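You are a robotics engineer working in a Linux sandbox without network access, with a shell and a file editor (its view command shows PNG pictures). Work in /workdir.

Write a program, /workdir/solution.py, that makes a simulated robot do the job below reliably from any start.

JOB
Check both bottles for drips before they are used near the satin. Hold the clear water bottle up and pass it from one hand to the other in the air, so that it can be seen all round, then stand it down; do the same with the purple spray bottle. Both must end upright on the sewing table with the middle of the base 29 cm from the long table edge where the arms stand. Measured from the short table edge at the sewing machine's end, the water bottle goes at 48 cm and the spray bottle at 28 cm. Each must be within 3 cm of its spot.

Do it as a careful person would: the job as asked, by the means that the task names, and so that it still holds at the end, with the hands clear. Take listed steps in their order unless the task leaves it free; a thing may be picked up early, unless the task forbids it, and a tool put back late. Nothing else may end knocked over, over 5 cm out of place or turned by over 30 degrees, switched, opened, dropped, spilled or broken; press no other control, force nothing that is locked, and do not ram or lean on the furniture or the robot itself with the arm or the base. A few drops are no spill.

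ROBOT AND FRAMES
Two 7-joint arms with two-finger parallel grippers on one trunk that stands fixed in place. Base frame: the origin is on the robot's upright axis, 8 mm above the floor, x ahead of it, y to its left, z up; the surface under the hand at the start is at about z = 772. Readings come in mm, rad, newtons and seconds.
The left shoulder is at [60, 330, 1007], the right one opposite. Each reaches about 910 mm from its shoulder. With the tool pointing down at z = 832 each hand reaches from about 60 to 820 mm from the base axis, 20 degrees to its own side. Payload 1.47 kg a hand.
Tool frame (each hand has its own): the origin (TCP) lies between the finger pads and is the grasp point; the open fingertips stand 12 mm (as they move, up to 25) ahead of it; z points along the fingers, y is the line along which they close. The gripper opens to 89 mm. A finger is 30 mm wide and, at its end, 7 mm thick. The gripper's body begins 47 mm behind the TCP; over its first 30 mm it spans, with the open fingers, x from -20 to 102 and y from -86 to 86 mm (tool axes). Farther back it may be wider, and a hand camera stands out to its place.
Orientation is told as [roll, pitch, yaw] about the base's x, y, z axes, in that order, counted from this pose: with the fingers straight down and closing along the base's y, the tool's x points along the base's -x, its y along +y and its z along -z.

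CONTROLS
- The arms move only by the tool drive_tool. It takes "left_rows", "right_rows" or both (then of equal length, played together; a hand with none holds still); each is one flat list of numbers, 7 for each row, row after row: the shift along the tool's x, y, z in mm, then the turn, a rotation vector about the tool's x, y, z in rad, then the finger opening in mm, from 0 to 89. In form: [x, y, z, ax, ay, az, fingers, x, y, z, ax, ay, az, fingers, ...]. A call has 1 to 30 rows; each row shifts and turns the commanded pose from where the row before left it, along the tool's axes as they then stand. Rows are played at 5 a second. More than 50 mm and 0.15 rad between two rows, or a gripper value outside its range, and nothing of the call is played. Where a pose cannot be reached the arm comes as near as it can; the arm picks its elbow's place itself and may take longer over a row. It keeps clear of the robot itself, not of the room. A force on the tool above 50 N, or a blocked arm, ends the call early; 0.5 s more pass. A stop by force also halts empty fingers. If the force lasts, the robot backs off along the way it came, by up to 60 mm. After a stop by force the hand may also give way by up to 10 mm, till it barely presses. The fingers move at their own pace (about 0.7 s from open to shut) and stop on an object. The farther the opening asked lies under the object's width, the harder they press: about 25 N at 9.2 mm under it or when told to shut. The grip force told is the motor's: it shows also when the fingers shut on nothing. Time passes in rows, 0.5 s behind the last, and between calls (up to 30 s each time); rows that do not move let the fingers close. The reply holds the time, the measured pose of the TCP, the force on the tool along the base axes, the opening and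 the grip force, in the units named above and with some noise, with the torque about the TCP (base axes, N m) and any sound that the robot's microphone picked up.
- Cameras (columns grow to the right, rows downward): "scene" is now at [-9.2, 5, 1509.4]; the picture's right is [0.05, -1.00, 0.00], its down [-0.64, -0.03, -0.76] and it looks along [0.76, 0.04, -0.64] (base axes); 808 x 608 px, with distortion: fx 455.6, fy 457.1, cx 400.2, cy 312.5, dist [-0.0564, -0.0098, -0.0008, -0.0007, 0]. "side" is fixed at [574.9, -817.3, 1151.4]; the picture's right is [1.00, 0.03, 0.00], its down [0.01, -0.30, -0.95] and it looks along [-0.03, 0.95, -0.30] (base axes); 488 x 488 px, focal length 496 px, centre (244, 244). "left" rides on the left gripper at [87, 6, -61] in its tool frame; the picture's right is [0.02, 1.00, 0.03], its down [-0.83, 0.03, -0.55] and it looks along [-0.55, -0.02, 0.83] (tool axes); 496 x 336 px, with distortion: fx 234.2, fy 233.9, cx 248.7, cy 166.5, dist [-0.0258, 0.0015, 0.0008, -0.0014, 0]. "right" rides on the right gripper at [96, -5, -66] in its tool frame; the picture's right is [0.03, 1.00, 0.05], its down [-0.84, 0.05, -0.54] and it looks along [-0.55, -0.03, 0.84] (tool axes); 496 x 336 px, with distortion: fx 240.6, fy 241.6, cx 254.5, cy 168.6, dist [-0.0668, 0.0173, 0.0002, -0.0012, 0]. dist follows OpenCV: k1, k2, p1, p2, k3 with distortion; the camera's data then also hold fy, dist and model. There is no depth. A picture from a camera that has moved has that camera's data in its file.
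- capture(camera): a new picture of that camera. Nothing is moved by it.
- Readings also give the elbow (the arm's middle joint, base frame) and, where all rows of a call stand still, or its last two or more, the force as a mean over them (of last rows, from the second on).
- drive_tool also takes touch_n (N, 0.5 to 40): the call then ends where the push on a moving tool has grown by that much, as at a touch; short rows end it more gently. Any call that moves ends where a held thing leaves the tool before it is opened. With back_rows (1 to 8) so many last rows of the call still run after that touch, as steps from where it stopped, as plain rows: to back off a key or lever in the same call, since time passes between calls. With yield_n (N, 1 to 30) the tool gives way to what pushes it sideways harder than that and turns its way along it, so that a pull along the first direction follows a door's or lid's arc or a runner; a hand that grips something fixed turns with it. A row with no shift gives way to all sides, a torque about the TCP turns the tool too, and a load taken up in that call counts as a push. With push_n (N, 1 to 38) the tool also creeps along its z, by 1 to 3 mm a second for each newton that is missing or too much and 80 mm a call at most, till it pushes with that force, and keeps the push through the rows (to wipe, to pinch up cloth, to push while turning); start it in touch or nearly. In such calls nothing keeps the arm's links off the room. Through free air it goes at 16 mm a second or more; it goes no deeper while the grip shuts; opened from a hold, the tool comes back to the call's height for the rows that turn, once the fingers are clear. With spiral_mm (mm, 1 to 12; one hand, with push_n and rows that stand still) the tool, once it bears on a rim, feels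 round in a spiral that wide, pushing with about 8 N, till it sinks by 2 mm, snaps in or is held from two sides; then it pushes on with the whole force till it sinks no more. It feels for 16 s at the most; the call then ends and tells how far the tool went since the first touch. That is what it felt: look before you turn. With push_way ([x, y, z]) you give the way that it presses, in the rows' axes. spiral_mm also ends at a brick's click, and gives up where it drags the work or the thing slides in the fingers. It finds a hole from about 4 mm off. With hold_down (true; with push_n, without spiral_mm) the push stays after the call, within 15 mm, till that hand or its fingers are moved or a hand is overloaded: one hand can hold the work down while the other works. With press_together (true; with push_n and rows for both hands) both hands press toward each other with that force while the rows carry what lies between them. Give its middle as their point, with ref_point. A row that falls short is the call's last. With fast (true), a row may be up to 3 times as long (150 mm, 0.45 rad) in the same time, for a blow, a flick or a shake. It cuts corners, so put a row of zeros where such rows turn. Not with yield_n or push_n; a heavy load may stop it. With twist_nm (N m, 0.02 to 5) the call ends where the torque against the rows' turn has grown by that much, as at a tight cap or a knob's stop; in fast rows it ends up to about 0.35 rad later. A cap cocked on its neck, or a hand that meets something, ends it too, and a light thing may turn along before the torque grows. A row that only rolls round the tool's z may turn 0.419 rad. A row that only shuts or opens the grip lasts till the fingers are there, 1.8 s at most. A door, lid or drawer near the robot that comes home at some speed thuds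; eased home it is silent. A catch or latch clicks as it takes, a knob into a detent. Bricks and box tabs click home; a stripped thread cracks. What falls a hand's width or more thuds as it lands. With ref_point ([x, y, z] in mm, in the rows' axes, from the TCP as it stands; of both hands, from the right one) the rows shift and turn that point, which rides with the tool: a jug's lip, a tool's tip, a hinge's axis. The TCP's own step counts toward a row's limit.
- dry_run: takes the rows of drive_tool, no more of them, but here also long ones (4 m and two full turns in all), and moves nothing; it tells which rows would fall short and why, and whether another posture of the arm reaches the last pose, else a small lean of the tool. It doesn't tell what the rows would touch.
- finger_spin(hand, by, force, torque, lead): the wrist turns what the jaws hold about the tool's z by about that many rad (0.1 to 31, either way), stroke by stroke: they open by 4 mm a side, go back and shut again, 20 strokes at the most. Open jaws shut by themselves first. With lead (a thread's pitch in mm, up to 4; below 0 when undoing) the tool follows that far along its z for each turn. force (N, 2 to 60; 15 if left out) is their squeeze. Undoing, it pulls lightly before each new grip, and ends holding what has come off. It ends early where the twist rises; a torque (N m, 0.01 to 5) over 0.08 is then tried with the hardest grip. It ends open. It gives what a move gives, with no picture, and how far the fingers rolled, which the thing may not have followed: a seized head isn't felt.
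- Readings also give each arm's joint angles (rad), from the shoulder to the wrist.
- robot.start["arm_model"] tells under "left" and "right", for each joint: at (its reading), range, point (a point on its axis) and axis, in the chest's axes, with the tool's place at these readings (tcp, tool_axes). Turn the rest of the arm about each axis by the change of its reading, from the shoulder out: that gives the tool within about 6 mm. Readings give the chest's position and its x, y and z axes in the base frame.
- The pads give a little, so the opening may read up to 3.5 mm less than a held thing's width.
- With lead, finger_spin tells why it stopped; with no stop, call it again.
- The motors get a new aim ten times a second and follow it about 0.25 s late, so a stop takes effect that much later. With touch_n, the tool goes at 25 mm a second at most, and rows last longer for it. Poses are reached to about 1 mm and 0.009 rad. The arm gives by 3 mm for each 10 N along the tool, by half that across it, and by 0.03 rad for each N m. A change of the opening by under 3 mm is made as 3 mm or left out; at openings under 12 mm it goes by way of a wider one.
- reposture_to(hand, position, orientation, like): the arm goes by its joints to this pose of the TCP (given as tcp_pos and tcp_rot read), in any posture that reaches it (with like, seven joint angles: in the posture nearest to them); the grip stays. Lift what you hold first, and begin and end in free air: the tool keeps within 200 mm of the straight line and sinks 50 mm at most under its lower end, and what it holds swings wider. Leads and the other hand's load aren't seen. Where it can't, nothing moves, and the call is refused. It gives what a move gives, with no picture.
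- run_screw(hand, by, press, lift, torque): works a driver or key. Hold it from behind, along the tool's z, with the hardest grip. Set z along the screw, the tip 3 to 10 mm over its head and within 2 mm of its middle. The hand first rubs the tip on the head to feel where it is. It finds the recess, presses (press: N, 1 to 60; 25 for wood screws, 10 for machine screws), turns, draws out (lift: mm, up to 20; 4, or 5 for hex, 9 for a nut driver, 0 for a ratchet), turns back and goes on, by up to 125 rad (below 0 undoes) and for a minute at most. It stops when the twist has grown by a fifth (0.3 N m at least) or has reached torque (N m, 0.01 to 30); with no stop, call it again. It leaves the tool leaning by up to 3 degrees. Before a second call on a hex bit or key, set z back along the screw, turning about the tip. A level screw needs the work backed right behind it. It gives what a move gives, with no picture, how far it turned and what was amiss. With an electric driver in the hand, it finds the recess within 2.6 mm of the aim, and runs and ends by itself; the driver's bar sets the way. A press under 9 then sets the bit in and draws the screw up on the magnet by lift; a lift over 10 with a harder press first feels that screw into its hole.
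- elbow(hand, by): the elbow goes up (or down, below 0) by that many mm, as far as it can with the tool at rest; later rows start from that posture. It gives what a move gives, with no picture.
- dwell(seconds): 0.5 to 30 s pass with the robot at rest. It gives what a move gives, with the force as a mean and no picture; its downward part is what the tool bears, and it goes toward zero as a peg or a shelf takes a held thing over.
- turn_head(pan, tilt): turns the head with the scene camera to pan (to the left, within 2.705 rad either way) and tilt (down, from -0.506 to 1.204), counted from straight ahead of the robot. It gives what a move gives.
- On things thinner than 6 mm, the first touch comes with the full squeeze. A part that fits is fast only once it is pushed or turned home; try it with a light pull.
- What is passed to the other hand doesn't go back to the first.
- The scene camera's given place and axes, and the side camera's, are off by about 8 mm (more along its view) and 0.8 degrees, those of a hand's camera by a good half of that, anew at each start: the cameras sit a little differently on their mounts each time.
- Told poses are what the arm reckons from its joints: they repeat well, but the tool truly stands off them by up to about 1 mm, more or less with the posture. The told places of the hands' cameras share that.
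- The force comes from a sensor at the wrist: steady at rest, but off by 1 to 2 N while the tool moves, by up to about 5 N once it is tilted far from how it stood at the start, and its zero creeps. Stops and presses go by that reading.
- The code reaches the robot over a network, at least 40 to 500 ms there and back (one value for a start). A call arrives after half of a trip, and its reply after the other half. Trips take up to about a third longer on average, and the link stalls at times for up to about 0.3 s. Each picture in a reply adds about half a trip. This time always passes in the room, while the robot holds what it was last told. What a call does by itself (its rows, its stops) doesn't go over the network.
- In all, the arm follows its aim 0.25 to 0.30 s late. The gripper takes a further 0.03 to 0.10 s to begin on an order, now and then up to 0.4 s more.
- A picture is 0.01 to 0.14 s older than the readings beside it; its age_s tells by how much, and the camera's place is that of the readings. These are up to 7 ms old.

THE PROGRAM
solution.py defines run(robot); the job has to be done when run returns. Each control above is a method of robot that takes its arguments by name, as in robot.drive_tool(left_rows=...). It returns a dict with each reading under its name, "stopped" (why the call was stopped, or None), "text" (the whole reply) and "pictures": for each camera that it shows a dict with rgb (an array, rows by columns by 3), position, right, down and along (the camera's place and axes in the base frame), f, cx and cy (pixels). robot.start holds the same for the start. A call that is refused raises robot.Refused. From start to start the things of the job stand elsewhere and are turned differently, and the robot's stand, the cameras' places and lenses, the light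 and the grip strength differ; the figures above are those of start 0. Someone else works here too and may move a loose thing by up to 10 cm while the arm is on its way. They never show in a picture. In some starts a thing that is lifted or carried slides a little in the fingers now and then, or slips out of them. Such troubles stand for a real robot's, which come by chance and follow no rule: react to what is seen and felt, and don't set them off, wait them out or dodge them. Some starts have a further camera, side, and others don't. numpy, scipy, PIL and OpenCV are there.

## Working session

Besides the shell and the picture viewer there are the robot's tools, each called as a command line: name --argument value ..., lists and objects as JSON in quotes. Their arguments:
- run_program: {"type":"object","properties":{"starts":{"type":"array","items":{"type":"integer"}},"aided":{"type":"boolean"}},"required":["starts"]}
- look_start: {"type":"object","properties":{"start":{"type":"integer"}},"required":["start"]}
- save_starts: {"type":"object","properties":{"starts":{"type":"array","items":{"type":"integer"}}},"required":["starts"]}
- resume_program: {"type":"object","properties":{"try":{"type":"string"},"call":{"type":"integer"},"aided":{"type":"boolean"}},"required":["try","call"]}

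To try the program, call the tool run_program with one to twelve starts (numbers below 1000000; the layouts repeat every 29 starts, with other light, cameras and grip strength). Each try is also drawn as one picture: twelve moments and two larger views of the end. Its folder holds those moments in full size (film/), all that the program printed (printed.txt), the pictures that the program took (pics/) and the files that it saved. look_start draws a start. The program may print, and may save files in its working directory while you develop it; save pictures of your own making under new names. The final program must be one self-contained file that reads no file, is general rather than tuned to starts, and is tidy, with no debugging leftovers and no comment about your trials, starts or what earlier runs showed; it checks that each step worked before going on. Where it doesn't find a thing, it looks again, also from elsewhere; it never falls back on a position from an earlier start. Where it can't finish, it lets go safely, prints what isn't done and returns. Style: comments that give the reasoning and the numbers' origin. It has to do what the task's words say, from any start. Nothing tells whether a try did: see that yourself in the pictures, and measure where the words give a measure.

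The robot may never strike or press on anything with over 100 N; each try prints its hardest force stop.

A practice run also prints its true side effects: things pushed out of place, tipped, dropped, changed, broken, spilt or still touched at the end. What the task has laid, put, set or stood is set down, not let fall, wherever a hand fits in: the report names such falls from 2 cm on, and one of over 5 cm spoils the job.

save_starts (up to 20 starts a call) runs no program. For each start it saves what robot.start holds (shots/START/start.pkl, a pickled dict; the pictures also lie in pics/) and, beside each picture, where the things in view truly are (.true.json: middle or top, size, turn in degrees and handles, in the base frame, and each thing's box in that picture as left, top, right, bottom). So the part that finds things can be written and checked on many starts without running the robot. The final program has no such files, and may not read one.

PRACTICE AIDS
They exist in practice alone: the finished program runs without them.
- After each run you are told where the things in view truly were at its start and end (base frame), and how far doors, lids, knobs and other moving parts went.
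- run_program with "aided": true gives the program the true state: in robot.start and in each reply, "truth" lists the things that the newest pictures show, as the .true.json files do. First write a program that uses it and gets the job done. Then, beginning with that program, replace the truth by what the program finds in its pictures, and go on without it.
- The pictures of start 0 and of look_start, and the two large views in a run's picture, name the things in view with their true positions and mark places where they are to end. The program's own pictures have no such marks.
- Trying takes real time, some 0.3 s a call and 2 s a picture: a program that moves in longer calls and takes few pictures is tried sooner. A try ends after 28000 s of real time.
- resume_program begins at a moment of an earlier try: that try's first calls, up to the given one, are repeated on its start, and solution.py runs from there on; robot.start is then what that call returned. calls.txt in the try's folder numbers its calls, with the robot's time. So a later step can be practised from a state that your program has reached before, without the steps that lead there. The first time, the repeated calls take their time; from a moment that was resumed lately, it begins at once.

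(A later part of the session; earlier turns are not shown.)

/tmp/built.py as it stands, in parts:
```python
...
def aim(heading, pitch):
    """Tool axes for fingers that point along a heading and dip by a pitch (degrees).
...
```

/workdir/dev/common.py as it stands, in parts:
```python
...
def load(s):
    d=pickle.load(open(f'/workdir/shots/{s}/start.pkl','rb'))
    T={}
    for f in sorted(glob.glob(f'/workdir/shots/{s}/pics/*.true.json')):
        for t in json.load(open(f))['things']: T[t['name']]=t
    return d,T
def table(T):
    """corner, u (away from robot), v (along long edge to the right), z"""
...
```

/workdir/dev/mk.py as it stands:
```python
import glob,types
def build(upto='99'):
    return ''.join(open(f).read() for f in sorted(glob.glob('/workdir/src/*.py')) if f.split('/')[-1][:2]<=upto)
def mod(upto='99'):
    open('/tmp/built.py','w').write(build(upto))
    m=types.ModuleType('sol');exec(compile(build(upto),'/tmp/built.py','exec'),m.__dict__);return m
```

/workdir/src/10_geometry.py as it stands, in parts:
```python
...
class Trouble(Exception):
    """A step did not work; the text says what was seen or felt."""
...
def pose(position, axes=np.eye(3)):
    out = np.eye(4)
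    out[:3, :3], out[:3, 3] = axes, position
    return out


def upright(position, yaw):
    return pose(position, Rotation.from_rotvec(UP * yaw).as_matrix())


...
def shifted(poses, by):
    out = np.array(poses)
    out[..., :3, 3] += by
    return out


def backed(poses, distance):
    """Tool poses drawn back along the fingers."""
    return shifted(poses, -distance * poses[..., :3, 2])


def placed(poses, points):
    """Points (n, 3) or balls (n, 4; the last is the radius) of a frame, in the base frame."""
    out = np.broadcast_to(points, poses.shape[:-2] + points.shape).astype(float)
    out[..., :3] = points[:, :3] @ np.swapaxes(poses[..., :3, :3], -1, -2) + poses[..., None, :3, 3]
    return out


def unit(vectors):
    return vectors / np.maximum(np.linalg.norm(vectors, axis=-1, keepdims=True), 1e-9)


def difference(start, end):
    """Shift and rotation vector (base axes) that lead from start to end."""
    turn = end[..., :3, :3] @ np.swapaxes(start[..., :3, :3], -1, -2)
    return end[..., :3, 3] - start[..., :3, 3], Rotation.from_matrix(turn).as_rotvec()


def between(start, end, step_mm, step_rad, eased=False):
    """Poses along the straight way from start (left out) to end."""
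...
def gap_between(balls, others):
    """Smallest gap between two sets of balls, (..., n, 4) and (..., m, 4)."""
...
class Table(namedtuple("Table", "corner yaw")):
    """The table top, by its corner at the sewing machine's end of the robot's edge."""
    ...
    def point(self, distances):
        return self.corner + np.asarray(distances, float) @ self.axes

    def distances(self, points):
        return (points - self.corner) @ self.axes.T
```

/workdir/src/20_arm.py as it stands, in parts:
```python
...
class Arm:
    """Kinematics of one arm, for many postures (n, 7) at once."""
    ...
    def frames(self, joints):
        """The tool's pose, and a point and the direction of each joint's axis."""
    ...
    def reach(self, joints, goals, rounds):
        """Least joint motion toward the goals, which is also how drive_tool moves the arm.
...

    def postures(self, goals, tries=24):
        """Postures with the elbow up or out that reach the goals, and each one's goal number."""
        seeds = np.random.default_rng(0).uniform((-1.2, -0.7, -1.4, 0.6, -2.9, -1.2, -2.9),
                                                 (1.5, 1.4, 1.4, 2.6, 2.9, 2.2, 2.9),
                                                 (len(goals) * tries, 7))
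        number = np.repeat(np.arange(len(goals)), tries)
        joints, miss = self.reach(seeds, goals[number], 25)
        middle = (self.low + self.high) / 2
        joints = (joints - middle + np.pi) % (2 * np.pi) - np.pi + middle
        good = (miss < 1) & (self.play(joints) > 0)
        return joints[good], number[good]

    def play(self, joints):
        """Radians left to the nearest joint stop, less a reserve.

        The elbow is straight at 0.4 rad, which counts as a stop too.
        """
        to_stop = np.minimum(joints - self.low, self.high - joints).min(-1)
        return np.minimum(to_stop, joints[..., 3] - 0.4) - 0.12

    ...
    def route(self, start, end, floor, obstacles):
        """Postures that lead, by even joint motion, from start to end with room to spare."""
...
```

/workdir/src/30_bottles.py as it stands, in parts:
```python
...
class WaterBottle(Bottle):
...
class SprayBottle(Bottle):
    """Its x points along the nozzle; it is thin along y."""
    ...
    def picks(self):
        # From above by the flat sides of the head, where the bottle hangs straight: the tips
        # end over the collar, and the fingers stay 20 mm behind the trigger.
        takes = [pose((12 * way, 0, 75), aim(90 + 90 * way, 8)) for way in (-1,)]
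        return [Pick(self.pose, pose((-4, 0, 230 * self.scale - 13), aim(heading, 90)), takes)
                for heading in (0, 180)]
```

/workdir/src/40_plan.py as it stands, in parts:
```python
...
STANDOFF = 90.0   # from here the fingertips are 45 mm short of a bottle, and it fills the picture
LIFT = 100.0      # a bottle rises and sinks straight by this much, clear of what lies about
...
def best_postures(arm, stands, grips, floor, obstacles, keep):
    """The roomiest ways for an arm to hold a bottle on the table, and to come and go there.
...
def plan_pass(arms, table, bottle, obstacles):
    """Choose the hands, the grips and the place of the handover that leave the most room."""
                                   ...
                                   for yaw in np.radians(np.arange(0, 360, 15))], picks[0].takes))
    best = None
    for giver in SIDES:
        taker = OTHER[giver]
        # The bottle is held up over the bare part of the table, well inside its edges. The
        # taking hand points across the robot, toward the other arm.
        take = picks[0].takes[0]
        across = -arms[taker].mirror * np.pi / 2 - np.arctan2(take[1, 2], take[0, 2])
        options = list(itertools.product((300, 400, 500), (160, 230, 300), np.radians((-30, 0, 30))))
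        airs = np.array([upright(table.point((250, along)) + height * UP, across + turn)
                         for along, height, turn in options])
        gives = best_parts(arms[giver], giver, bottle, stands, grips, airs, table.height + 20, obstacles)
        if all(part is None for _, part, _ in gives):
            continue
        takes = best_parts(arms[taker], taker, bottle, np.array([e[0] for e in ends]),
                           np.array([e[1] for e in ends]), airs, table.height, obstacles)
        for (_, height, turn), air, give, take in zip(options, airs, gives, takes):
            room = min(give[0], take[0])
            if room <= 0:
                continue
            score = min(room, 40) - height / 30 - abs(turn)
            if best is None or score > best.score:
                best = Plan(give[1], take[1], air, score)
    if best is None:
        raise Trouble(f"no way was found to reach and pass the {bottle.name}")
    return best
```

```bash
cd /workdir/src && python3 - <<'E'
import re
s=open('20_arm.py').read()
s=s.replace("""        good = (miss < 1) & (self.play(joints) > 0)
""","""        good = (miss < 1) & (self.play(joints) > 0) & (np.abs(joints[:, [0, 2]]).max(1) < 1.7)
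""")
open('20_arm.py','w').write(s)
s=open('40_plan.py').read()
s=s.replace("""        options = list(itertools.product((300, 400, 500), (160, 230, 300), np.radians((-30, 0, 30))))
""","""        options = list(itertools.product((280, 380, 480), (160, 230, 300),
                                         arms[taker].mirror * np.radians((-30, 0, 30, 60, 90))))
""")
open('40_plan.py','w').write(s)
s=open('30_bottles.py').read()
s=s.replace("""aim(heading, 90)), takes)
                for heading in (0, 180)]""","""aim(heading, pitch)), takes)
                for heading, pitch in ((0, 45), (0, 70), (180, 80))]""").replace("for way in (-1,)","for way in (-1, 1)")
open('30_bottles.py','w').write(s)
E
cd ../dev; cat > tset.py <<'E'
from mk import *;from common import *;import time,sys
S=mod('40');np.set_printoptions(precision=1,suppress=True,linewidth=200)
for s in map(int,sys.argv[1:]):
    d,T=load(s);C,u,v,z=table(T);tb=S.Table(np.r_[C,z],np.arctan2(u[1],u[0]))
    arm=S.Arm(d,'right');w=S.WaterBottle();ob=S.placed(S.upright(tb.point(w.spot),0),w.balls)
    print(s,tb.point((290,280)))
    for h in (-45,-30,-15,0,15,30,45,60,135):
        g=S.pose(tb.point((290,280))+[0,0,75],S.aim(h,8));g=S.backed(g,12)
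        n,j,near,room=S.best_postures(arm,np.array([g]*8),np.array([np.eye(4)]*8),z,ob,2)
        print('  ',h,room,*j)
E
python3 tset.py 0 4 10 28
```

```text
0 [571.  26. 772.]
   -45 [61.4 61.3] [ 0.5  1.3  0.9  1.3 -2.   2.2  2.3] [ 1.2  1.  -0.3  1.3 -1.1  1.5  2.3]
   -30 [60.4 46.3] [ 0.2  1.3  1.1  1.7 -2.3  2.2  2.3] [ 1.2  0.8 -0.3  1.7 -1.4  1.3  2.5]
   -15 [54.5 35.7] [ 0.1  1.1  1.   2.  -2.4  1.9  2.3] [ 0.5  0.8  0.5  2.  -2.   1.5  2.5]
   0 [43.8 23.5] [ 0.   0.9  0.9  2.2 -2.5  1.6  2.4] [ 0.5  0.6  0.4  2.1 -2.2  1.3  2.7]
   15 [23.5  6.3] [ 0.   0.6  0.7  2.3 -2.7  1.3  2.6] [ 0.5  0.5  0.2  2.3 -2.6  1.1  2.8]
   30 [6.8 3.8] [ 1.4  1.2 -0.9  2.2  0.3 -1.2  0.8] [ 1.6  0.8 -0.9  2.3 -2.9  0.9 -2.6]
   45 [5.9 5.9] [-0.4  0.8  0.9  2.2  2.7  0.9  2.7] [-0.7  1.3  1.2  2.2  2.8  0.7  2.2]
   60 []
   135 []
4 [583.8 191.6 771. ]
   -45 []
   -30 []
   -15 [65.7 64.1] [ 0.7  1.2  0.7  1.2 -2.2  1.7  2.2] [ 1.   1.1  0.2  1.2 -1.8  1.4  2.3]
   0 [59.5 47. ] [ 0.5  1.1  0.8  1.6 -2.3  1.5  2.3] [ 0.9  0.9  0.2  1.5 -2.   1.2  2.4]
   15 [43.5 27. ] [ 0.5  0.9  0.6  1.7 -2.5  1.2  2.4] [ 0.9  0.8  0.1  1.7 -2.3  1.   2.6]
   30 [18.3  1.7] [ 0.5  0.8  0.4  1.8 -2.7  0.9  2.7] [ 0.1  1.   0.9  1.8 -2.9  1.1  2.3]
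   45 [25.4  1.3] [ 1.4  1.4 -1.   1.7  0.1 -1.   1. ] [-0.   1.9  1.5  1.8 -0.1 -1.  -1.7]
   60 []
   135 []
10 [567.  -58.2 787. ]
   -45 [53.8 49.4] [ 0.1  1.3  1.2  1.8 -2.2  2.3  2.4] [ 1.3  0.8 -0.4  1.7 -1.2  1.4  2.4]
   -30 [52.3 36. ] [-0.1  1.2  1.2  2.1 -2.4  2.2  2.3] [ 0.3  0.8  0.7  2.  -1.9  1.8  2.5]
   -15 [49.9 27.6] [-0.2  1.   1.1  2.3 -2.4  1.9  2.4] [ 0.3  0.6  0.6  2.2 -2.1  1.5  2.6]
   0 [37.2 15.8] [-0.3  0.7  1.   2.4 -2.6  1.5  2.5] [ 0.2  0.4  0.5  2.4 -2.4  1.3  2.7]
   15 [9.1 0.8] [-0.3  0.5  0.9  2.5 -2.8  1.2  2.7] [-1.   1.7  1.3  2.5  2.9  1.3  1.6]
   30 [0.8] [-1.   1.4  1.3  2.4  2.9  0.9  1.9]
   45 [12.1 12.1] [-1.   1.4  1.3  2.3  2.7  0.5  2.1] [-0.8  0.8  1.1  2.4  2.6  0.7  2.7]
   60 []
   135 []
28 [479.  134.9 782. ]
   -45 []
   -30 [63.2 55.7] [ 0.7  1.3  1.   1.4 -2.1  2.2  2.3] [ 1.1  1.   0.2  1.4 -1.5  1.7  2.4]
   -15 [59.7 46.6] [ 0.4  1.2  1.1  1.8 -2.3  2.1  2.3] [ 0.8  0.9  0.6  1.7 -1.9  1.8  2.4]
   0 [54.4 36.3] [ 0.3  1.   1.   2.  -2.4  1.9  2.3] [ 0.7  0.7  0.5  2.  -2.   1.5  2.5]
   15 [43.6 22.9] [ 0.2  0.8  0.9  2.2 -2.5  1.5  2.4] [ 0.8  0.6  0.4  2.2 -2.3  1.3  2.7]
   30 [20.6  4.1] [ 0.3  0.6  0.7  2.3 -2.7  1.2  2.6] [ 0.8  0.5  0.2  2.3 -2.6  1.1  2.9]
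   45 [3.] [-0.2  1.9  1.4  2.2 -0.2 -1.3 -1.7]
   60 []
   135 [21.4 21.4] [-0.2  1.7  1.5  1.2 -0.2  1.4 -1.7] [-0.1  1.4  1.   1.2  0.3  1.4 -2. ]
```

```bash
cd /workdir/src && sed -i 's/np.radians((-30, 0, 30, 60, 90))/np.radians((-30, 0, 30, 90, 110))/' 40_plan.py && sed -i 's/tries=24/tries=40/' 20_arm.py && cd ../dev && OMP_NUM_THREADS=1 python3 tplan.py 0 2 4 9 10 11 19 20 25 28
```

```text
0 water left 29 [250. 480.] 300 g 10 -60 [ 1.4  1.3 -1.2  1.5 -0.6  0.1  1.9] t 119 74 [-1.5  1.1  1.3  2.4  0.4  0.6 -2. ] 2.8s
0 spray left 33 [250. 280.] 160 g -97 0 [ 1.6 -0.8 -1.1  2.  -0.4  1.4 -1.1] t 0 -45 [ 0.7  1.3  1.   1.1 -2.   2.3  2.3] 2.3s
2 water left 32 [250. 480.] 230 g -80 -89 [-0.6  1.3  1.2  1.3  0.2  0.8 -1.7] t 90 120 [-0.8  1.1  0.9  1.4  0.2  1.6 -2.1] 3.0s
2 spray right 35 [250. 380.] 160 g 90 90 [-0.2  0.4  1.1  1.4 -0.3  1.4 -0.7] t -89 -120 [ 0.   1.  -0.1  1.3  1.1  1.9 -2.4] 2.7s
4 water left 35 [250. 280.] 160 g -50 -89 [ 0.4  0.9 -0.7  1.6  2.1  1.3 -2.2] t 90 104 [-0.6  1.   0.8  1.5  0.6  1.2 -2.1] 1.9s
4 spray left 33 [250. 280.] 160 g -87 0 [ 1.1 -1.2 -0.9  2.2 -0.5  1.7 -1.1] t 0 -15 [ 0.8  1.2  0.8  1.3 -2.1  1.9  2.2] 1.4s
9 water left 35 [250. 280.] 160 g -59 -89 [-0.6  1.1  1.1  1.6  0.9  0.4 -2.1] t 90 104 [-0.9  0.9  0.9  1.7  0.5  1.3 -2.2] 2.8s
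9 spray right 34 [250. 380.] 160 g 85 60 [ 0.8  0.1  0.2  1.7  0.1  1.2 -0.5] t -119 -75 [ 1.   1.1 -1.3  2.3  2.2  2.3 -2.4] 2.2s
10 water right 32 [250. 480.] 160 g 50 59 [ 0.5  0.7 -0.6  1.7  2.1  1.1 -2.2] t -120 -75 [ 1.   0.6 -0.4  1.9  2.3  0.9 -2.4] 2.8s
10 spray right 34 [250. 380.] 160 g 85 60 [ 0.4  0.5  0.9  1.1 -0.3  1.5 -0.4] t -119 -75 [ 1.2  0.8 -1.1  2.3  2.3  1.8 -2.5] 2.4s
11 water left 34 [250. 480.] 160 g -70 -119 [ 0.5  0.8 -0.6  1.5  1.9  1.4 -2.2] t 60 59 [-1.5  1.3  1.1  2.4 -2.5 -0.3  0.7] 2.6s
11 spray right 35 [250. 380.] 160 g 84 90 [ 0.7  0.   0.1  1.7  0.1  1.3 -0.7] t -89 -120 [-0.7  1.3  1.   1.4  0.3  1.5 -2.1] 2.0s
19 water left 34 [250. 480.] 160 g 0 -60 [ 1.3  1.4 -1.3  1.5  0.1 -0.1  1.2] t 119 74 [-1.5  1.1  1.3  2.2  0.3  0.7 -2. ] 3.2s
19 spray left 33 [250. 280.] 160 g -96 0 [ 1.3  0.1 -1.4  1.7  0.4  1.5 -1.8] t 0 -45 [ 0.6  1.3  1.   1.3 -2.   2.3  2.3] 1.5s
20 water right 31 [250. 480.] 160 g 59 90 [-0.6  1.   1.   1.6  1.   0.5 -2.1] t -90 -45 [ 0.1  1.4  1.3  1.9  0.3 -1.2 -1.3] 2.8s
20 spray left 33 [250. 280.] 160 g -91 -20 [ 0.8 -0.1 -0.9  2.   0.8  1.3 -1.9] t -20 -59 [ 1.3  1.1 -0.4  1.2 -0.9  1.8  2.3] 2.3s
25 water left 34 [250. 480.] 160 g -59 -119 [ 0.2  0.8 -0.3  1.4  1.8  1.1 -2.2] t 60 74 [-0.7  1.   0.6  1.8 -2.1 -0.9  0.6] 3.0s
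25 spray left 33 [250. 280.] 160 g -90 0 [-0.1 -0.1  0.3  1.9  0.4  1.3 -1.5] t 0 -30 [ 0.6  1.5  1.2  1.3 -2.5  2.3  2.1] 2.5s
28 water left 35 [250. 280.] 160 g -80 -89 [-0.4  0.9  0.4  1.4  1.1  1.2 -2.1] t 90 120 [-0.8  1.1  1.1  1.7  0.2  1.3 -2. ] 3.1s
28 spray right 35 [250. 380.] 160 g 89 90 [ 0.5  0.   0.6  1.7  0.1  1.2 -0.5] t -89 -105 [-1.1  1.   0.9  1.9  0.5  1.3 -2.3] 2.3s
```

```bash
cd /workdir/src && python3 - <<'E'
s=open('40_plan.py').read()
s=s.replace("""            if room <= 0:
                continue
            score""","""            if room <= 0:
                continue
            # The fingers pass close by design; the rest of the two arms has to stay apart.
            room = min(room, gap_between(arms[giver].body(give[2])[0, len(FINGER_BALLS):],
                                         arms[taker].body(take[2])[0, len(FINGER_BALLS):]))
            score""").replace("if best is None or score > best.score:","if room > 0 and (best is None or score > best.score):")
open('40_plan.py','w').write(s)
E
cat > 60_robot.py <<'E'
# ------------------------------------------------------------ moving the robot

class Hands:
    """The robot's controls and its latest readings."""

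    def __init__(self, robot):
        self.robot = robot
        self.readings = robot.start
        self.arms = {side: Arm(robot.start, side) for side in SIDES}
        self.opening = {side: OPEN for side in SIDES}

    def call(self, control, **arguments):
        try:
            reply = getattr(self.robot, control)(**arguments)
        except self.robot.Refused as refusal:
            raise Trouble(f"{control} was refused: {refusal}") from refusal
        if "time" in reply:
            self.readings = reply
        return reply

    def read(self, side, name):
        return np.array(self.readings[f"{side}_{name}"], float)

    def tool(self, side):
        axes = Rotation.from_euler("xyz", self.read(side, "tcp_rot")).as_matrix() @ TOOL_DOWN
        return pose(self.read(side, "tcp_pos"), axes)

    def joints(self, side):
        return self.read(side, "joint angles")

    def body(self, side):
        return self.arms[side].body(self.joints(side))[0]

    def look(self, camera):
        return self.call("capture", camera=camera)["pictures"][camera]

    def move(self, side, goal, speed=200.0, touch=None):
        """Move the tool straight to a pose (mm/s); gives why it stopped early, or None."""
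        poses = [self.tool(side)]
        poses += between(poses[0], goal, speed / 5, 0.12, eased=touch is None)  # 5 rows a second
        rows = []
        for before, after in zip(poses, poses[1:]):
            shift, turn = difference(before, after)
            rows.append([*shift @ before[:3, :3], *turn @ before[:3, :3], self.opening[side]])
        guard = {} if touch is None else {"touch_n": touch}
        for first in range(0, len(rows), 30):
            flat = [float(value) for row in rows[first:first + 30] for value in row]
            stopped = self.call("drive_tool", **{f"{side}_rows": flat}, **guard)["stopped"]
            if stopped:
                return stopped
        shift, turn = difference(self.tool(side), goal)
        if np.linalg.norm(shift) > 8 or np.linalg.norm(turn) > 0.06:
            return "the pose was not reached"
        return None

    def fingers(self, side, opening):
        self.opening[side] = float(opening)
        self.call("drive_tool", **{f"{side}_rows": ([0.0] * 6 + [self.opening[side]]) * 3})
        return float(self.read(side, "finger_gap"))

    def swing(self, side, posture, floor, obstacles):
        """Take an empty hand to a posture by its joints, round the obstacles and the other arm."""
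        arm, start = self.arms[side], self.joints(side)
        for end in arm.route(start, posture, floor, np.vstack([obstacles, self.body(OTHER[side])])):
            # In steps of 0.8 rad the tool stays in the corridor that reposture_to allows.
            steps = int(np.abs(end - start).max() / 0.8) + 1
            for joints in np.linspace(start, end, steps + 1)[1:]:
                tool = arm.frames(joints[None])[0][0]
                with warnings.catch_warnings():
                    warnings.simplefilter("ignore")  # level fingers: any of the equal angle sets does
                    angles = Rotation.from_matrix(tool[:3, :3] @ TOOL_DOWN).as_euler("xyz")
                reply = self.call("reposture_to", hand=side, position=tool[:3, 3].tolist(),
                                  orientation=angles.tolist(), like=joints.tolist())
                if reply["stopped"]:
                    raise Trouble(f"the {side} arm was stopped: {reply['stopped']}")
            start = end


E
cd ../dev; cat > logwrap.py <<'E'


_run = run
def run(robot):
    import pickle
    log = []
    class Spy:
        start = robot.start
        Refused = robot.Refused
        def __getattr__(self, name):
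            def f(**k):
                try:
                    r = getattr(robot, name)(**k)
                except robot.Refused as e:
                    print('REFUSED', name, e); raise
                keep = dict(r)
                keep['pictures'] = {c: dict(p, rgb=cv2.imencode('.png', p['rgb'])[1]) for c, p in r['pictures'].items()}
                log.append((name, k, keep))
                odd = [l for l in r['text'].split('\n') if not l.startswith(('time', 'left_', 'right_', 'chest', 'head', 'taken', 'left joints allow', 'right joints allow'))]
                if odd: print('   [%d %s t=%s]' % (len(log), name, r.get('time')), ' | '.join(odd)[:260])
                if name == 'reposture_to':
                    e = np.abs(np.array(r[k['hand'] + '_joint angles']) - k['like']).max()
                    if e > 0.05: print('   posture off', round(e, 2))
                return r
            return f
    np.set_printoptions(precision=1, suppress=True, linewidth=200)
    try:
        _run(Spy())
    finally:
        pickle.dump((robot.start, log), open('log.pkl', 'wb'))
E
cat > aided.py <<'E'
def gaze(eye, target):
    d = unit(np.array(target, float) - eye)
    R = aim(np.degrees(np.arctan2(d[1], d[0])), np.degrees(np.arcsin(-d[2])) - 33)
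    return pose(eye - R @ [92, 0, -64], R)

def run(robot):
    H = Hands(robot); TR = {}
    def upd(r):
        for t in r.get('truth', []): TR[t['name']] = t
    def snap(*cams):
        for c in cams: upd(H.call('capture', camera=c))
    upd(robot.start)
    tb = TR['table behind the tape measure']; th = np.radians(tb['yaw'] - 89.6)
    table = Table(np.array(tb['top']), th); table = Table(table.point((-304.6, -379.4)), th); z = table.height
    water, spray = WaterBottle(), SprayBottle()
    def true(b):
        t = TR['water bottle' if b is water else 'small spray bottle']
        if b is spray: b.scale = t['size'][2] / 230
        c = np.array(t['centre']) - t['size'][2] / 2 * UP
        return upright(c, np.radians(t['yaw'] + 180)) @ pose([-8.5 * (b is spray), 0, 0])
    def tell(tag, b):
        t = TR['water bottle' if b is water else 'small spray bottle']
        print(tag, 't', H.readings['time'], t['centre'], t.get('yaw'), t.get('tilt'), *[(s[0], float(H.read(s, 'finger_gap')), float(H.read(s, 'grasp_force')), H.read(s, 'force').tolist()) for s in SIDES])
    def obst(*bs): return np.vstack([placed(b.pose, b.balls) for b in bs])
    for b in (water, spray): b.pose = true(b)
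    def go(side, T):
        arm = H.arms[side]; q0 = H.joints(side); q, _ = arm.postures(T[None], 80)
        q1, miss = arm.reach(q0[None], T[None], 25)
        if miss[0] < 1: q = np.vstack([q, q1])
        sc = np.minimum(arm.room(q, z, obst(water, spray)), 40) - 10 * np.linalg.norm(q - q0, axis=1)
        H.swing(side, q[np.argmax(sc)], z, obst(water, spray))
    def park(side):
        m = H.arms[side].mirror
        go(side, gaze(np.array([400., 60 + 340 * m, 1280]), [520, 60, z]))
    H.call('turn_head', pan=0.1, tilt=0.85)
    for s in SIDES:
        T = H.tool(s); H.move(s, shifted(T, (1180 - T[2, 3]) * UP))
    for s in SIDES: park(s)
    snap('scene', 'left', 'right')
    go('left', gaze(np.array([300., 300, 1220]), [340, 260, z])); snap('left')
    go('right', gaze(np.array([300., -200, 1220]), [340, -160, z])); snap('right')
    for s in SIDES:
        m = H.arms[s].mirror
        go(s, gaze(np.array([590., 40 + 200 * m, 1200]), [800, 40, z + 100]))
    snap('left', 'right')
    for s in SIDES: park(s)
    for b, o in ((water, spray), (spray, water)):
        for attempt in range(3):
            snap('scene'); b.pose = true(b); o.pose = true(o); tell('plan', b)
            if TR['water bottle' if b is water else 'small spray bottle']['tilt'] > 20: break
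            P = plan_pass(H.arms, table, b, obst(o)); g, t = P.giver, P.taker
            print(b.name, g.side, P.score)
            H.swing(g.side, g.near_table, z, obst(b, o)); snap(g.side, 'scene'); tell('standoff', b)
            if np.linalg.norm(true(b)[:3, 3] - b.pose[:3, 3]) > 6:
                print('MOVED'); b.pose = true(b); park(g.side); continue
            r = H.move(g.side, g.stand @ g.grip, 100); snap(g.side); tell('at', b)
            if np.linalg.norm(true(b)[:3, 3] - b.pose[:3, 3]) > 6:
                print('MOVED late'); H.move(g.side, backed(H.tool(g.side), STANDOFF)); b.pose = true(b); park(g.side); continue
            def lost(tag):
                print('LOST', tag); snap('scene'); tell('lost', b); H.call('dwell', seconds=2); snap('scene', 'left', 'right'); tell('lost', b)
                print(TR['water bottle' if b is water else 'small spray bottle'])
                for s in SIDES: H.fingers(s, OPEN)
                b.pose = true(b)
                for s in SIDES:
                    H.move(s, backed(H.tool(s), STANDOFF)); park(s)
                snap('scene', 'left', 'right')
            H.fingers(g.side, 48 if b is water else 10); snap(g.side); tell('gripped', b)
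            if H.move(g.side, shifted(H.tool(g.side), LIFT * UP), 120): lost('lift'); continue
            snap(g.side); tell('lifted', b)
            if H.move(g.side, P.air @ g.grip, 150): lost('carry'); continue
            snap(g.side, 'scene', t.side); tell('air', b)
            b.pose = P.air
            try: H.swing(t.side, t.near_air, z, obst(b, o))
            except Trouble as e: lost(str(e)); continue
            snap(t.side, g.side, 'scene'); tell('air2', b); print('  air off', true(b)[:3, 3] - P.air[:3, 3])
            if H.move(t.side, P.air @ t.grip, 100): lost('approach'); continue
            snap(t.side)
            H.fingers(t.side, 48 if b is water else 38); snap('scene'); tell('both', b)
            H.fingers(g.side, OPEN)
            if H.move(g.side, backed(H.tool(g.side), STANDOFF), 120): lost('retreat'); continue
            snap(g.side, t.side, 'scene'); tell('passed', b)
            try: park(g.side)
            except Trouble as e: lost(str(e)); continue
            if H.move(t.side, shifted(t.stand @ t.grip, LIFT * UP), 150): lost('carry2'); continue
            if H.move(t.side, shifted(t.stand @ t.grip, 40 * UP), 100): lost('sink'); continue
            snap(g.side, t.side, 'scene'); tell('over', b)
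            r = H.move(t.side, shifted(t.stand @ t.grip, -10 * UP), 12, touch=3.0); snap(t.side); tell('down', b)
            print('  down off', H.tool(t.side)[:3, 3] - (t.stand @ t.grip)[:3, 3])
            H.fingers(t.side, OPEN); H.move(t.side, backed(H.tool(t.side), STANDOFF), 100); snap(t.side, 'scene'); tell('placed', b)
            print('  posture drift', np.abs(H.joints(t.side) - t.near_table).max().round(2))
            b.pose = true(b); print('  RESULT', table.distances(b.pose[:3, 3])); park(t.side)
            break
    snap('scene', 'left', 'right')
E
cat ../src/*.py aided.py logwrap.py > ../solution.py
```

```text
(no output)
```

run_program --starts '[0]' --aided true

```text
start 0: the program ran to its end; ended at 210 s after 130 calls; force stops 0; side effects: none; picture: runs/004_start0/film.png
truly, at the start (base frame, mm): water bottle middle [830.0, -18.0, 873.0], turned 83.0 degrees; table behind the tape measure top [574.0, -75.0, 772.0], turned 83.0 degrees; small spray bottle middle [455.0, 199.0, 889.0], turned 83.0 degrees; small spray bottle trigger middle [451.0, 167.0, 959.0], turned to -0.0 degrees (shut 0.0, open 20.0); upper satin facing middle [658.0, 197.0, 773.0], its own corners [[712.0, 109.0, 773.0], [730.0, 270.0, 773.0], [604.0, 285.0, 773.0], [585.0, 124.0, 773.0]], 100% lying open; lower satin facing middle [658.0, 195.0, 772.0], its own corners [[717.0, 103.0, 772.0], [736.0, 272.0, 772.0], [598.0, 288.0, 772.0], [579.0, 119.0, 772.0]], 100% lying open; lid middle [830.0, -18.0, 970.0], turned 83.0 degrees; tape measure middle [762.0, -143.0, 777.0], its own corners [[927.0, -415.0, 775.0], [844.0, -65.0, 772.0], [842.0, -64.0, 791.0], [914.0, -429.0, 773.0]], 79% lying open
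truly, at the end (base frame, mm): water bottle middle [548.0, -173.0, 873.0], turned -146.0 degrees; table behind the tape measure top [574.0, -75.0, 772.0], turned 83.0 degrees; small spray bottle middle [578.0, 19.0, 889.0], turned 135.0 degrees; lid middle [548.0, -173.0, 970.0], turned -146.0 degrees; small spray bottle trigger middle [601.0, -3.0, 959.0], turned to -0.0 degrees (shut 0.0, open 20.0)
truly, parts that move: small spray bottle trigger turns from 0 (shut) to 20 (open) degrees: -0 at the start, -0 to -0 on the way, -0 at the end; presser foot lever turns from 0 (shut) to 50 (open) degrees: 0 at the start, 0 to 0 on the way, 0 at the end
89.0, 0.2, [-0.6, 0.6, 0.0])
over t 98.5 [548.0, -173.0, 913.0] -146.0 1 ('l', 55.7, 16.2, [0.0, 0.0, 0.2]) ('r', 89.0, 0.0, [-0.4, 0.9, -0.1])
   [65 drive_tool t=105.2] stopped in row 19 (left hand): the force on the tool changed by as much as was asked; the commanded pose now lies on the row's line, as far along as the tool got
down t 105.2 [548.0, -173.0, 873.0] -146.0 0 ('l', 55.7, 16.1, [0.6, 0.2, 0.3]) ('r', 89.0, 0.1, [-0.4, 0.8, -0.3])
  down off [ 0.2 -0.1  0.5]
placed t 110.0 [548.0, -173.0, 873.0] -146.0 0 ('l', 89.0, 0.0, [0.2, 0.0, 0.2]) ('r', 89.0, 0.1, [-0.4, 1.1, -0.1])
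  posture drift 0.08
  RESULT [290.  479.7]
   posture off 0.57
plan t 122.3 [455.0, 199.0, 889.0] 83.0 0 ('l', 89.0, 0.1, [0.3, 0.3, -0.1]) ('r', 89.0, 0.1, [-0.3, 0.5, 0.1])
spray bottle left 33.095870339871766
standoff t 129.7 [455.0, 199.0, 889.0] 83.0 0 ('l', 89.0, 0.1, [0.2, 0.2, 0.0]) ('r', 89.0, 0.1, [-0.5, 0.5, -0.2])
at t 133.4 [455.0, 199.0, 889.0] 83.0 0 ('l', 89.0, 0.1, [0.2, 0.2, -0.2]) ('r', 89.0, 0.1, [-0.6, 0.4, 0.3])
gripped t 136.1 [455.0, 199.0, 889.0] 83.0 0 ('l', 25.3, 24.8, [-0.2, 0.5, -0.2]) ('r', 89.0, 0.1, [-0.7, 0.3, 0.2])
lifted t 139.0 [455.0, 198.0, 989.0] 83.0 0 ('l', 25.0, 24.8, [0.3, 0.2, -6.2]) ('r', 89.0, 0.1, [-0.7, 0.5, 0.3])
air t 145.3 [542.0, 30.0, 1049.0] -180.0 0 ('l', 25.0, 24.6, [0.2, 0.0, -6.5]) ('r', 89.0, 0.1, [-0.6, 0.4, -0.2])
   posture off 0.05
air2 t 158.8 [542.0, 30.0, 1049.0] -180.0 0 ('l', 25.0, 24.8, [0.2, 0.2, -6.2]) ('r', 89.0, 0.0, [-0.8, 0.2, 0.4])
  air off [ 2.3 -0.   0. ]
both t 165.6 [542.0, 30.0, 1049.0] -180.0 0 ('l', 25.0, 24.8, [0.2, 0.4, -6.3]) ('r', 52.8, 24.8, [-0.5, -0.4, 0.4])
passed t 170.4 [542.0, 30.0, 1048.0] -180.0 0 ('l', 88.3, 0.2, [0.2, -0.2, -0.3]) ('r', 52.8, 24.8, [-0.5, -0.1, 0.5])
   posture off 0.06
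   posture off 0.28
   posture off 0.57
over t 183.9 [578.0, 18.0, 929.0] 135.0 0 ('l', 88.3, 0.1, [0.4, 0.0, -0.2]) ('r', 52.8, 24.4, [-0.5, 0.6, 0.4])
   [117 drive_tool t=190.8] stopped in row 21 (right hand): the force on the tool changed by as much as was asked; the commanded pose now lies on the row's line, as far along as the tool got
down t 190.8 [578.0, 19.0, 889.0] 135.0 0 ('l', 88.3, 0.1, [0.2, 0.2, -0.1]) ('r', 52.8, 24.6, [-1.5, 0.3, 0.6])
  down off [-0.1  1.3  1. ]
placed t 196.6 [578.0, 19.0, 889.0] 135.0 0 ('l', 88.3, 0.2, [0.4, 0.3, -0.1]) ('r', 89.0, 0.0, [-0.8, 0.3, 0.1])
  posture drift 0.06
  RESULT [291.1 280.3]
   posture off 0.05
   posture off 0.1
   posture off 0.07
```

```bash
cd /workdir && head -22 runs/004_start0/printed.txt | cut -c1-200; python3 - <<'E'
import pickle,numpy as np
st,log=pickle.load(open('/workdir/runs/004_start0/log.pkl','rb'))
for n,k,r in log:
    if n=='reposture_to':
        e=np.array(r[k['hand']+'_joint angles'])-k['like']
        if abs(e).max()>.09: print(r['time'],k['hand'],np.round(k['like'],2),np.round(e,2))
E
```

```text
   posture off 0.07
   posture off 0.07
   posture off 0.08
   posture off 0.07
plan t 37.6 [830.0, -18.0, 873.0] 83.0 0 ('l', 89.0, 0.0, [0.3, -0.1, 0.2]) ('r', 89.0, 0.0, [-0.8, 0.5, -0.8])
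water bottle right 29.75262849249269
standoff t 46.6 [830.0, -18.0, 873.0] 83.0 0 ('l', 89.0, 0.1, [0.3, 0.0, -0.2]) ('r', 89.0, 0.0, [-0.2, 0.1, -0.5])
at t 50.2 [830.0, -18.0, 873.0] 83.0 0 ('l', 89.0, 0.0, [0.2, 0.0, -0.1]) ('r', 89.0, 0.0, [-0.7, 0.6, -0.2])
gripped t 52.9 [831.0, -18.0, 873.0] 83.0 0 ('l', 89.0, 0.0, [0.1, 0.1, 0.0]) ('r', 55.0, 17.5, [-1.0, 0.1, 1.2])
lifted t 56.0 [831.0, -18.0, 973.0] 83.0 0 ('l', 89.0, 0.0, [0.2, 0.0, 0.0]) ('r', 55.0, 17.2, [-0.5, 0.7, -2.1])
air t 61.9 [508.0, -168.0, 1174.0] 123.0 1 ('l', 89.0, 0.0, [0.3, -0.1, -0.1]) ('r', 55.0, 17.3, [-0.5, 0.4, -2.0])
   posture off 0.05
   posture off 0.09
air2 t 75.8 [508.0, -168.0, 1173.0] 123.0 1 ('l', 89.0, 0.0, [0.9, 0.2, -0.5]) ('r', 55.0, 18.4, [-0.5, 0.9, -2.4])
  air off [-0.2  0.7 -0.5]
both t 83.1 [508.0, -168.0, 1173.0] 124.0 1 ('l', 55.0, 14.8, [-0.3, -0.2, -0.2]) ('r', 55.0, 15.5, [-0.7, 0.8, -1.5])
passed t 87.9 [508.0, -168.0, 1173.0] 124.0 1 ('l', 55.7, 16.1, [0.3, -0.1, -0.2]) ('r', 89.0, 0.2, [-0.6, 0.6, 0.0])
over t 98.5 [548.0, -173.0, 913.0] -146.0 1 ('l', 55.7, 16.2, [0.0, 0.0, 0.2]) ('r', 89.0, 0.0, [-0.4, 0.9, -0.1])
   [65 drive_tool t=105.2] stopped in row 19 (left hand): the force on the tool changed by as much as was asked; the commanded pose now lies on the row's line, as far along as the tool got
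down t 105.2 [548.0, -173.0, 873.0] -146.0 0 ('l', 55.7, 16.1, [0.6, 0.2, 0.3]) ('r', 89.0, 0.1, [-0.4, 0.8, -0.3])
  down off [ 0.2 -0.1  0.5]
placed t 110.0 [548.0, -173.0, 873.0] -146.0 0 ('l', 89.0, 0.0, [0.2, 0.0, 0.2]) ('r', 89.0, 0.1, [-0.4, 1.1, -0.1])
122.3 left [ 1.03 -1.44 -1.    2.25 -0.12  1.19 -0.99] [-0.36  0.53  0.   -0.02  0.57  0.1  -0.5 ]
175.9 left [ 1.12 -0.93 -0.88  1.92 -0.13  1.3  -0.44] [-0.25  0.22  0.04 -0.    0.28  0.01 -0.23]
177.9 left [ 1.03 -1.44 -1.    2.25 -0.12  1.19 -0.99] [-0.35  0.52 -0.   -0.02  0.57  0.1  -0.5 ]
205.7 right [ 1.09 -0.19 -0.85  1.81 -2.35 -0.45  1.67] [-0.1   0.02  0.07  0.01  0.07 -0.02 -0.06]
```

View /workdir/runs/004_start0/film.png

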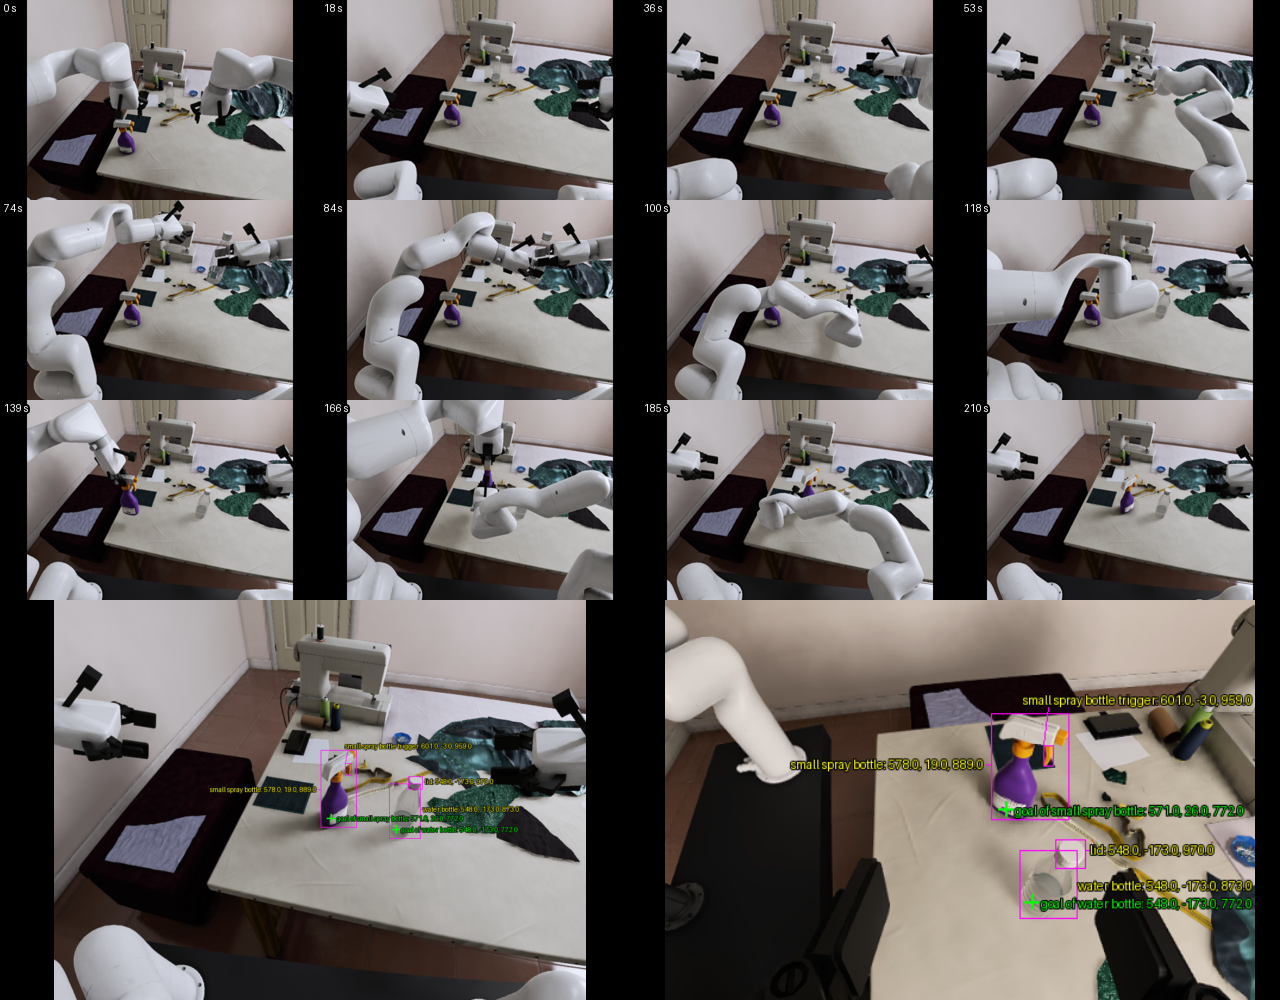

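```bash
cd /workdir/dev && python3 - <<'E'
s=open('logwrap.py').read()
s=s.replace("""    try:
        _run(Spy())
""","""    import contextlib
    try:
        with open('out.txt', 'w') as out, contextlib.redirect_stdout(out):
            _run(Spy())
""").replace("e > 0.05","e > 0.15")
open('logwrap.py','w').write(s)
s=open('../src/20_arm.py').read()
s=s.replace("""        good = (miss < 1) & (self.play(joints) > 0) & (np.abs(joints[:, [0, 2]]).max(1) < 1.7)
""","""        plain = (np.abs(joints[:, [0, 2]]).max(1) < 1.7) & (joints[:, 1] > -0.9)
        good = (miss < 1) & (self.play(joints) > 0) & plain
""")
open('../src/20_arm.py','w').write(s)
E
cat ../src/*.py aided.py logwrap.py > ../solution.py
```

```text
(no output)
```

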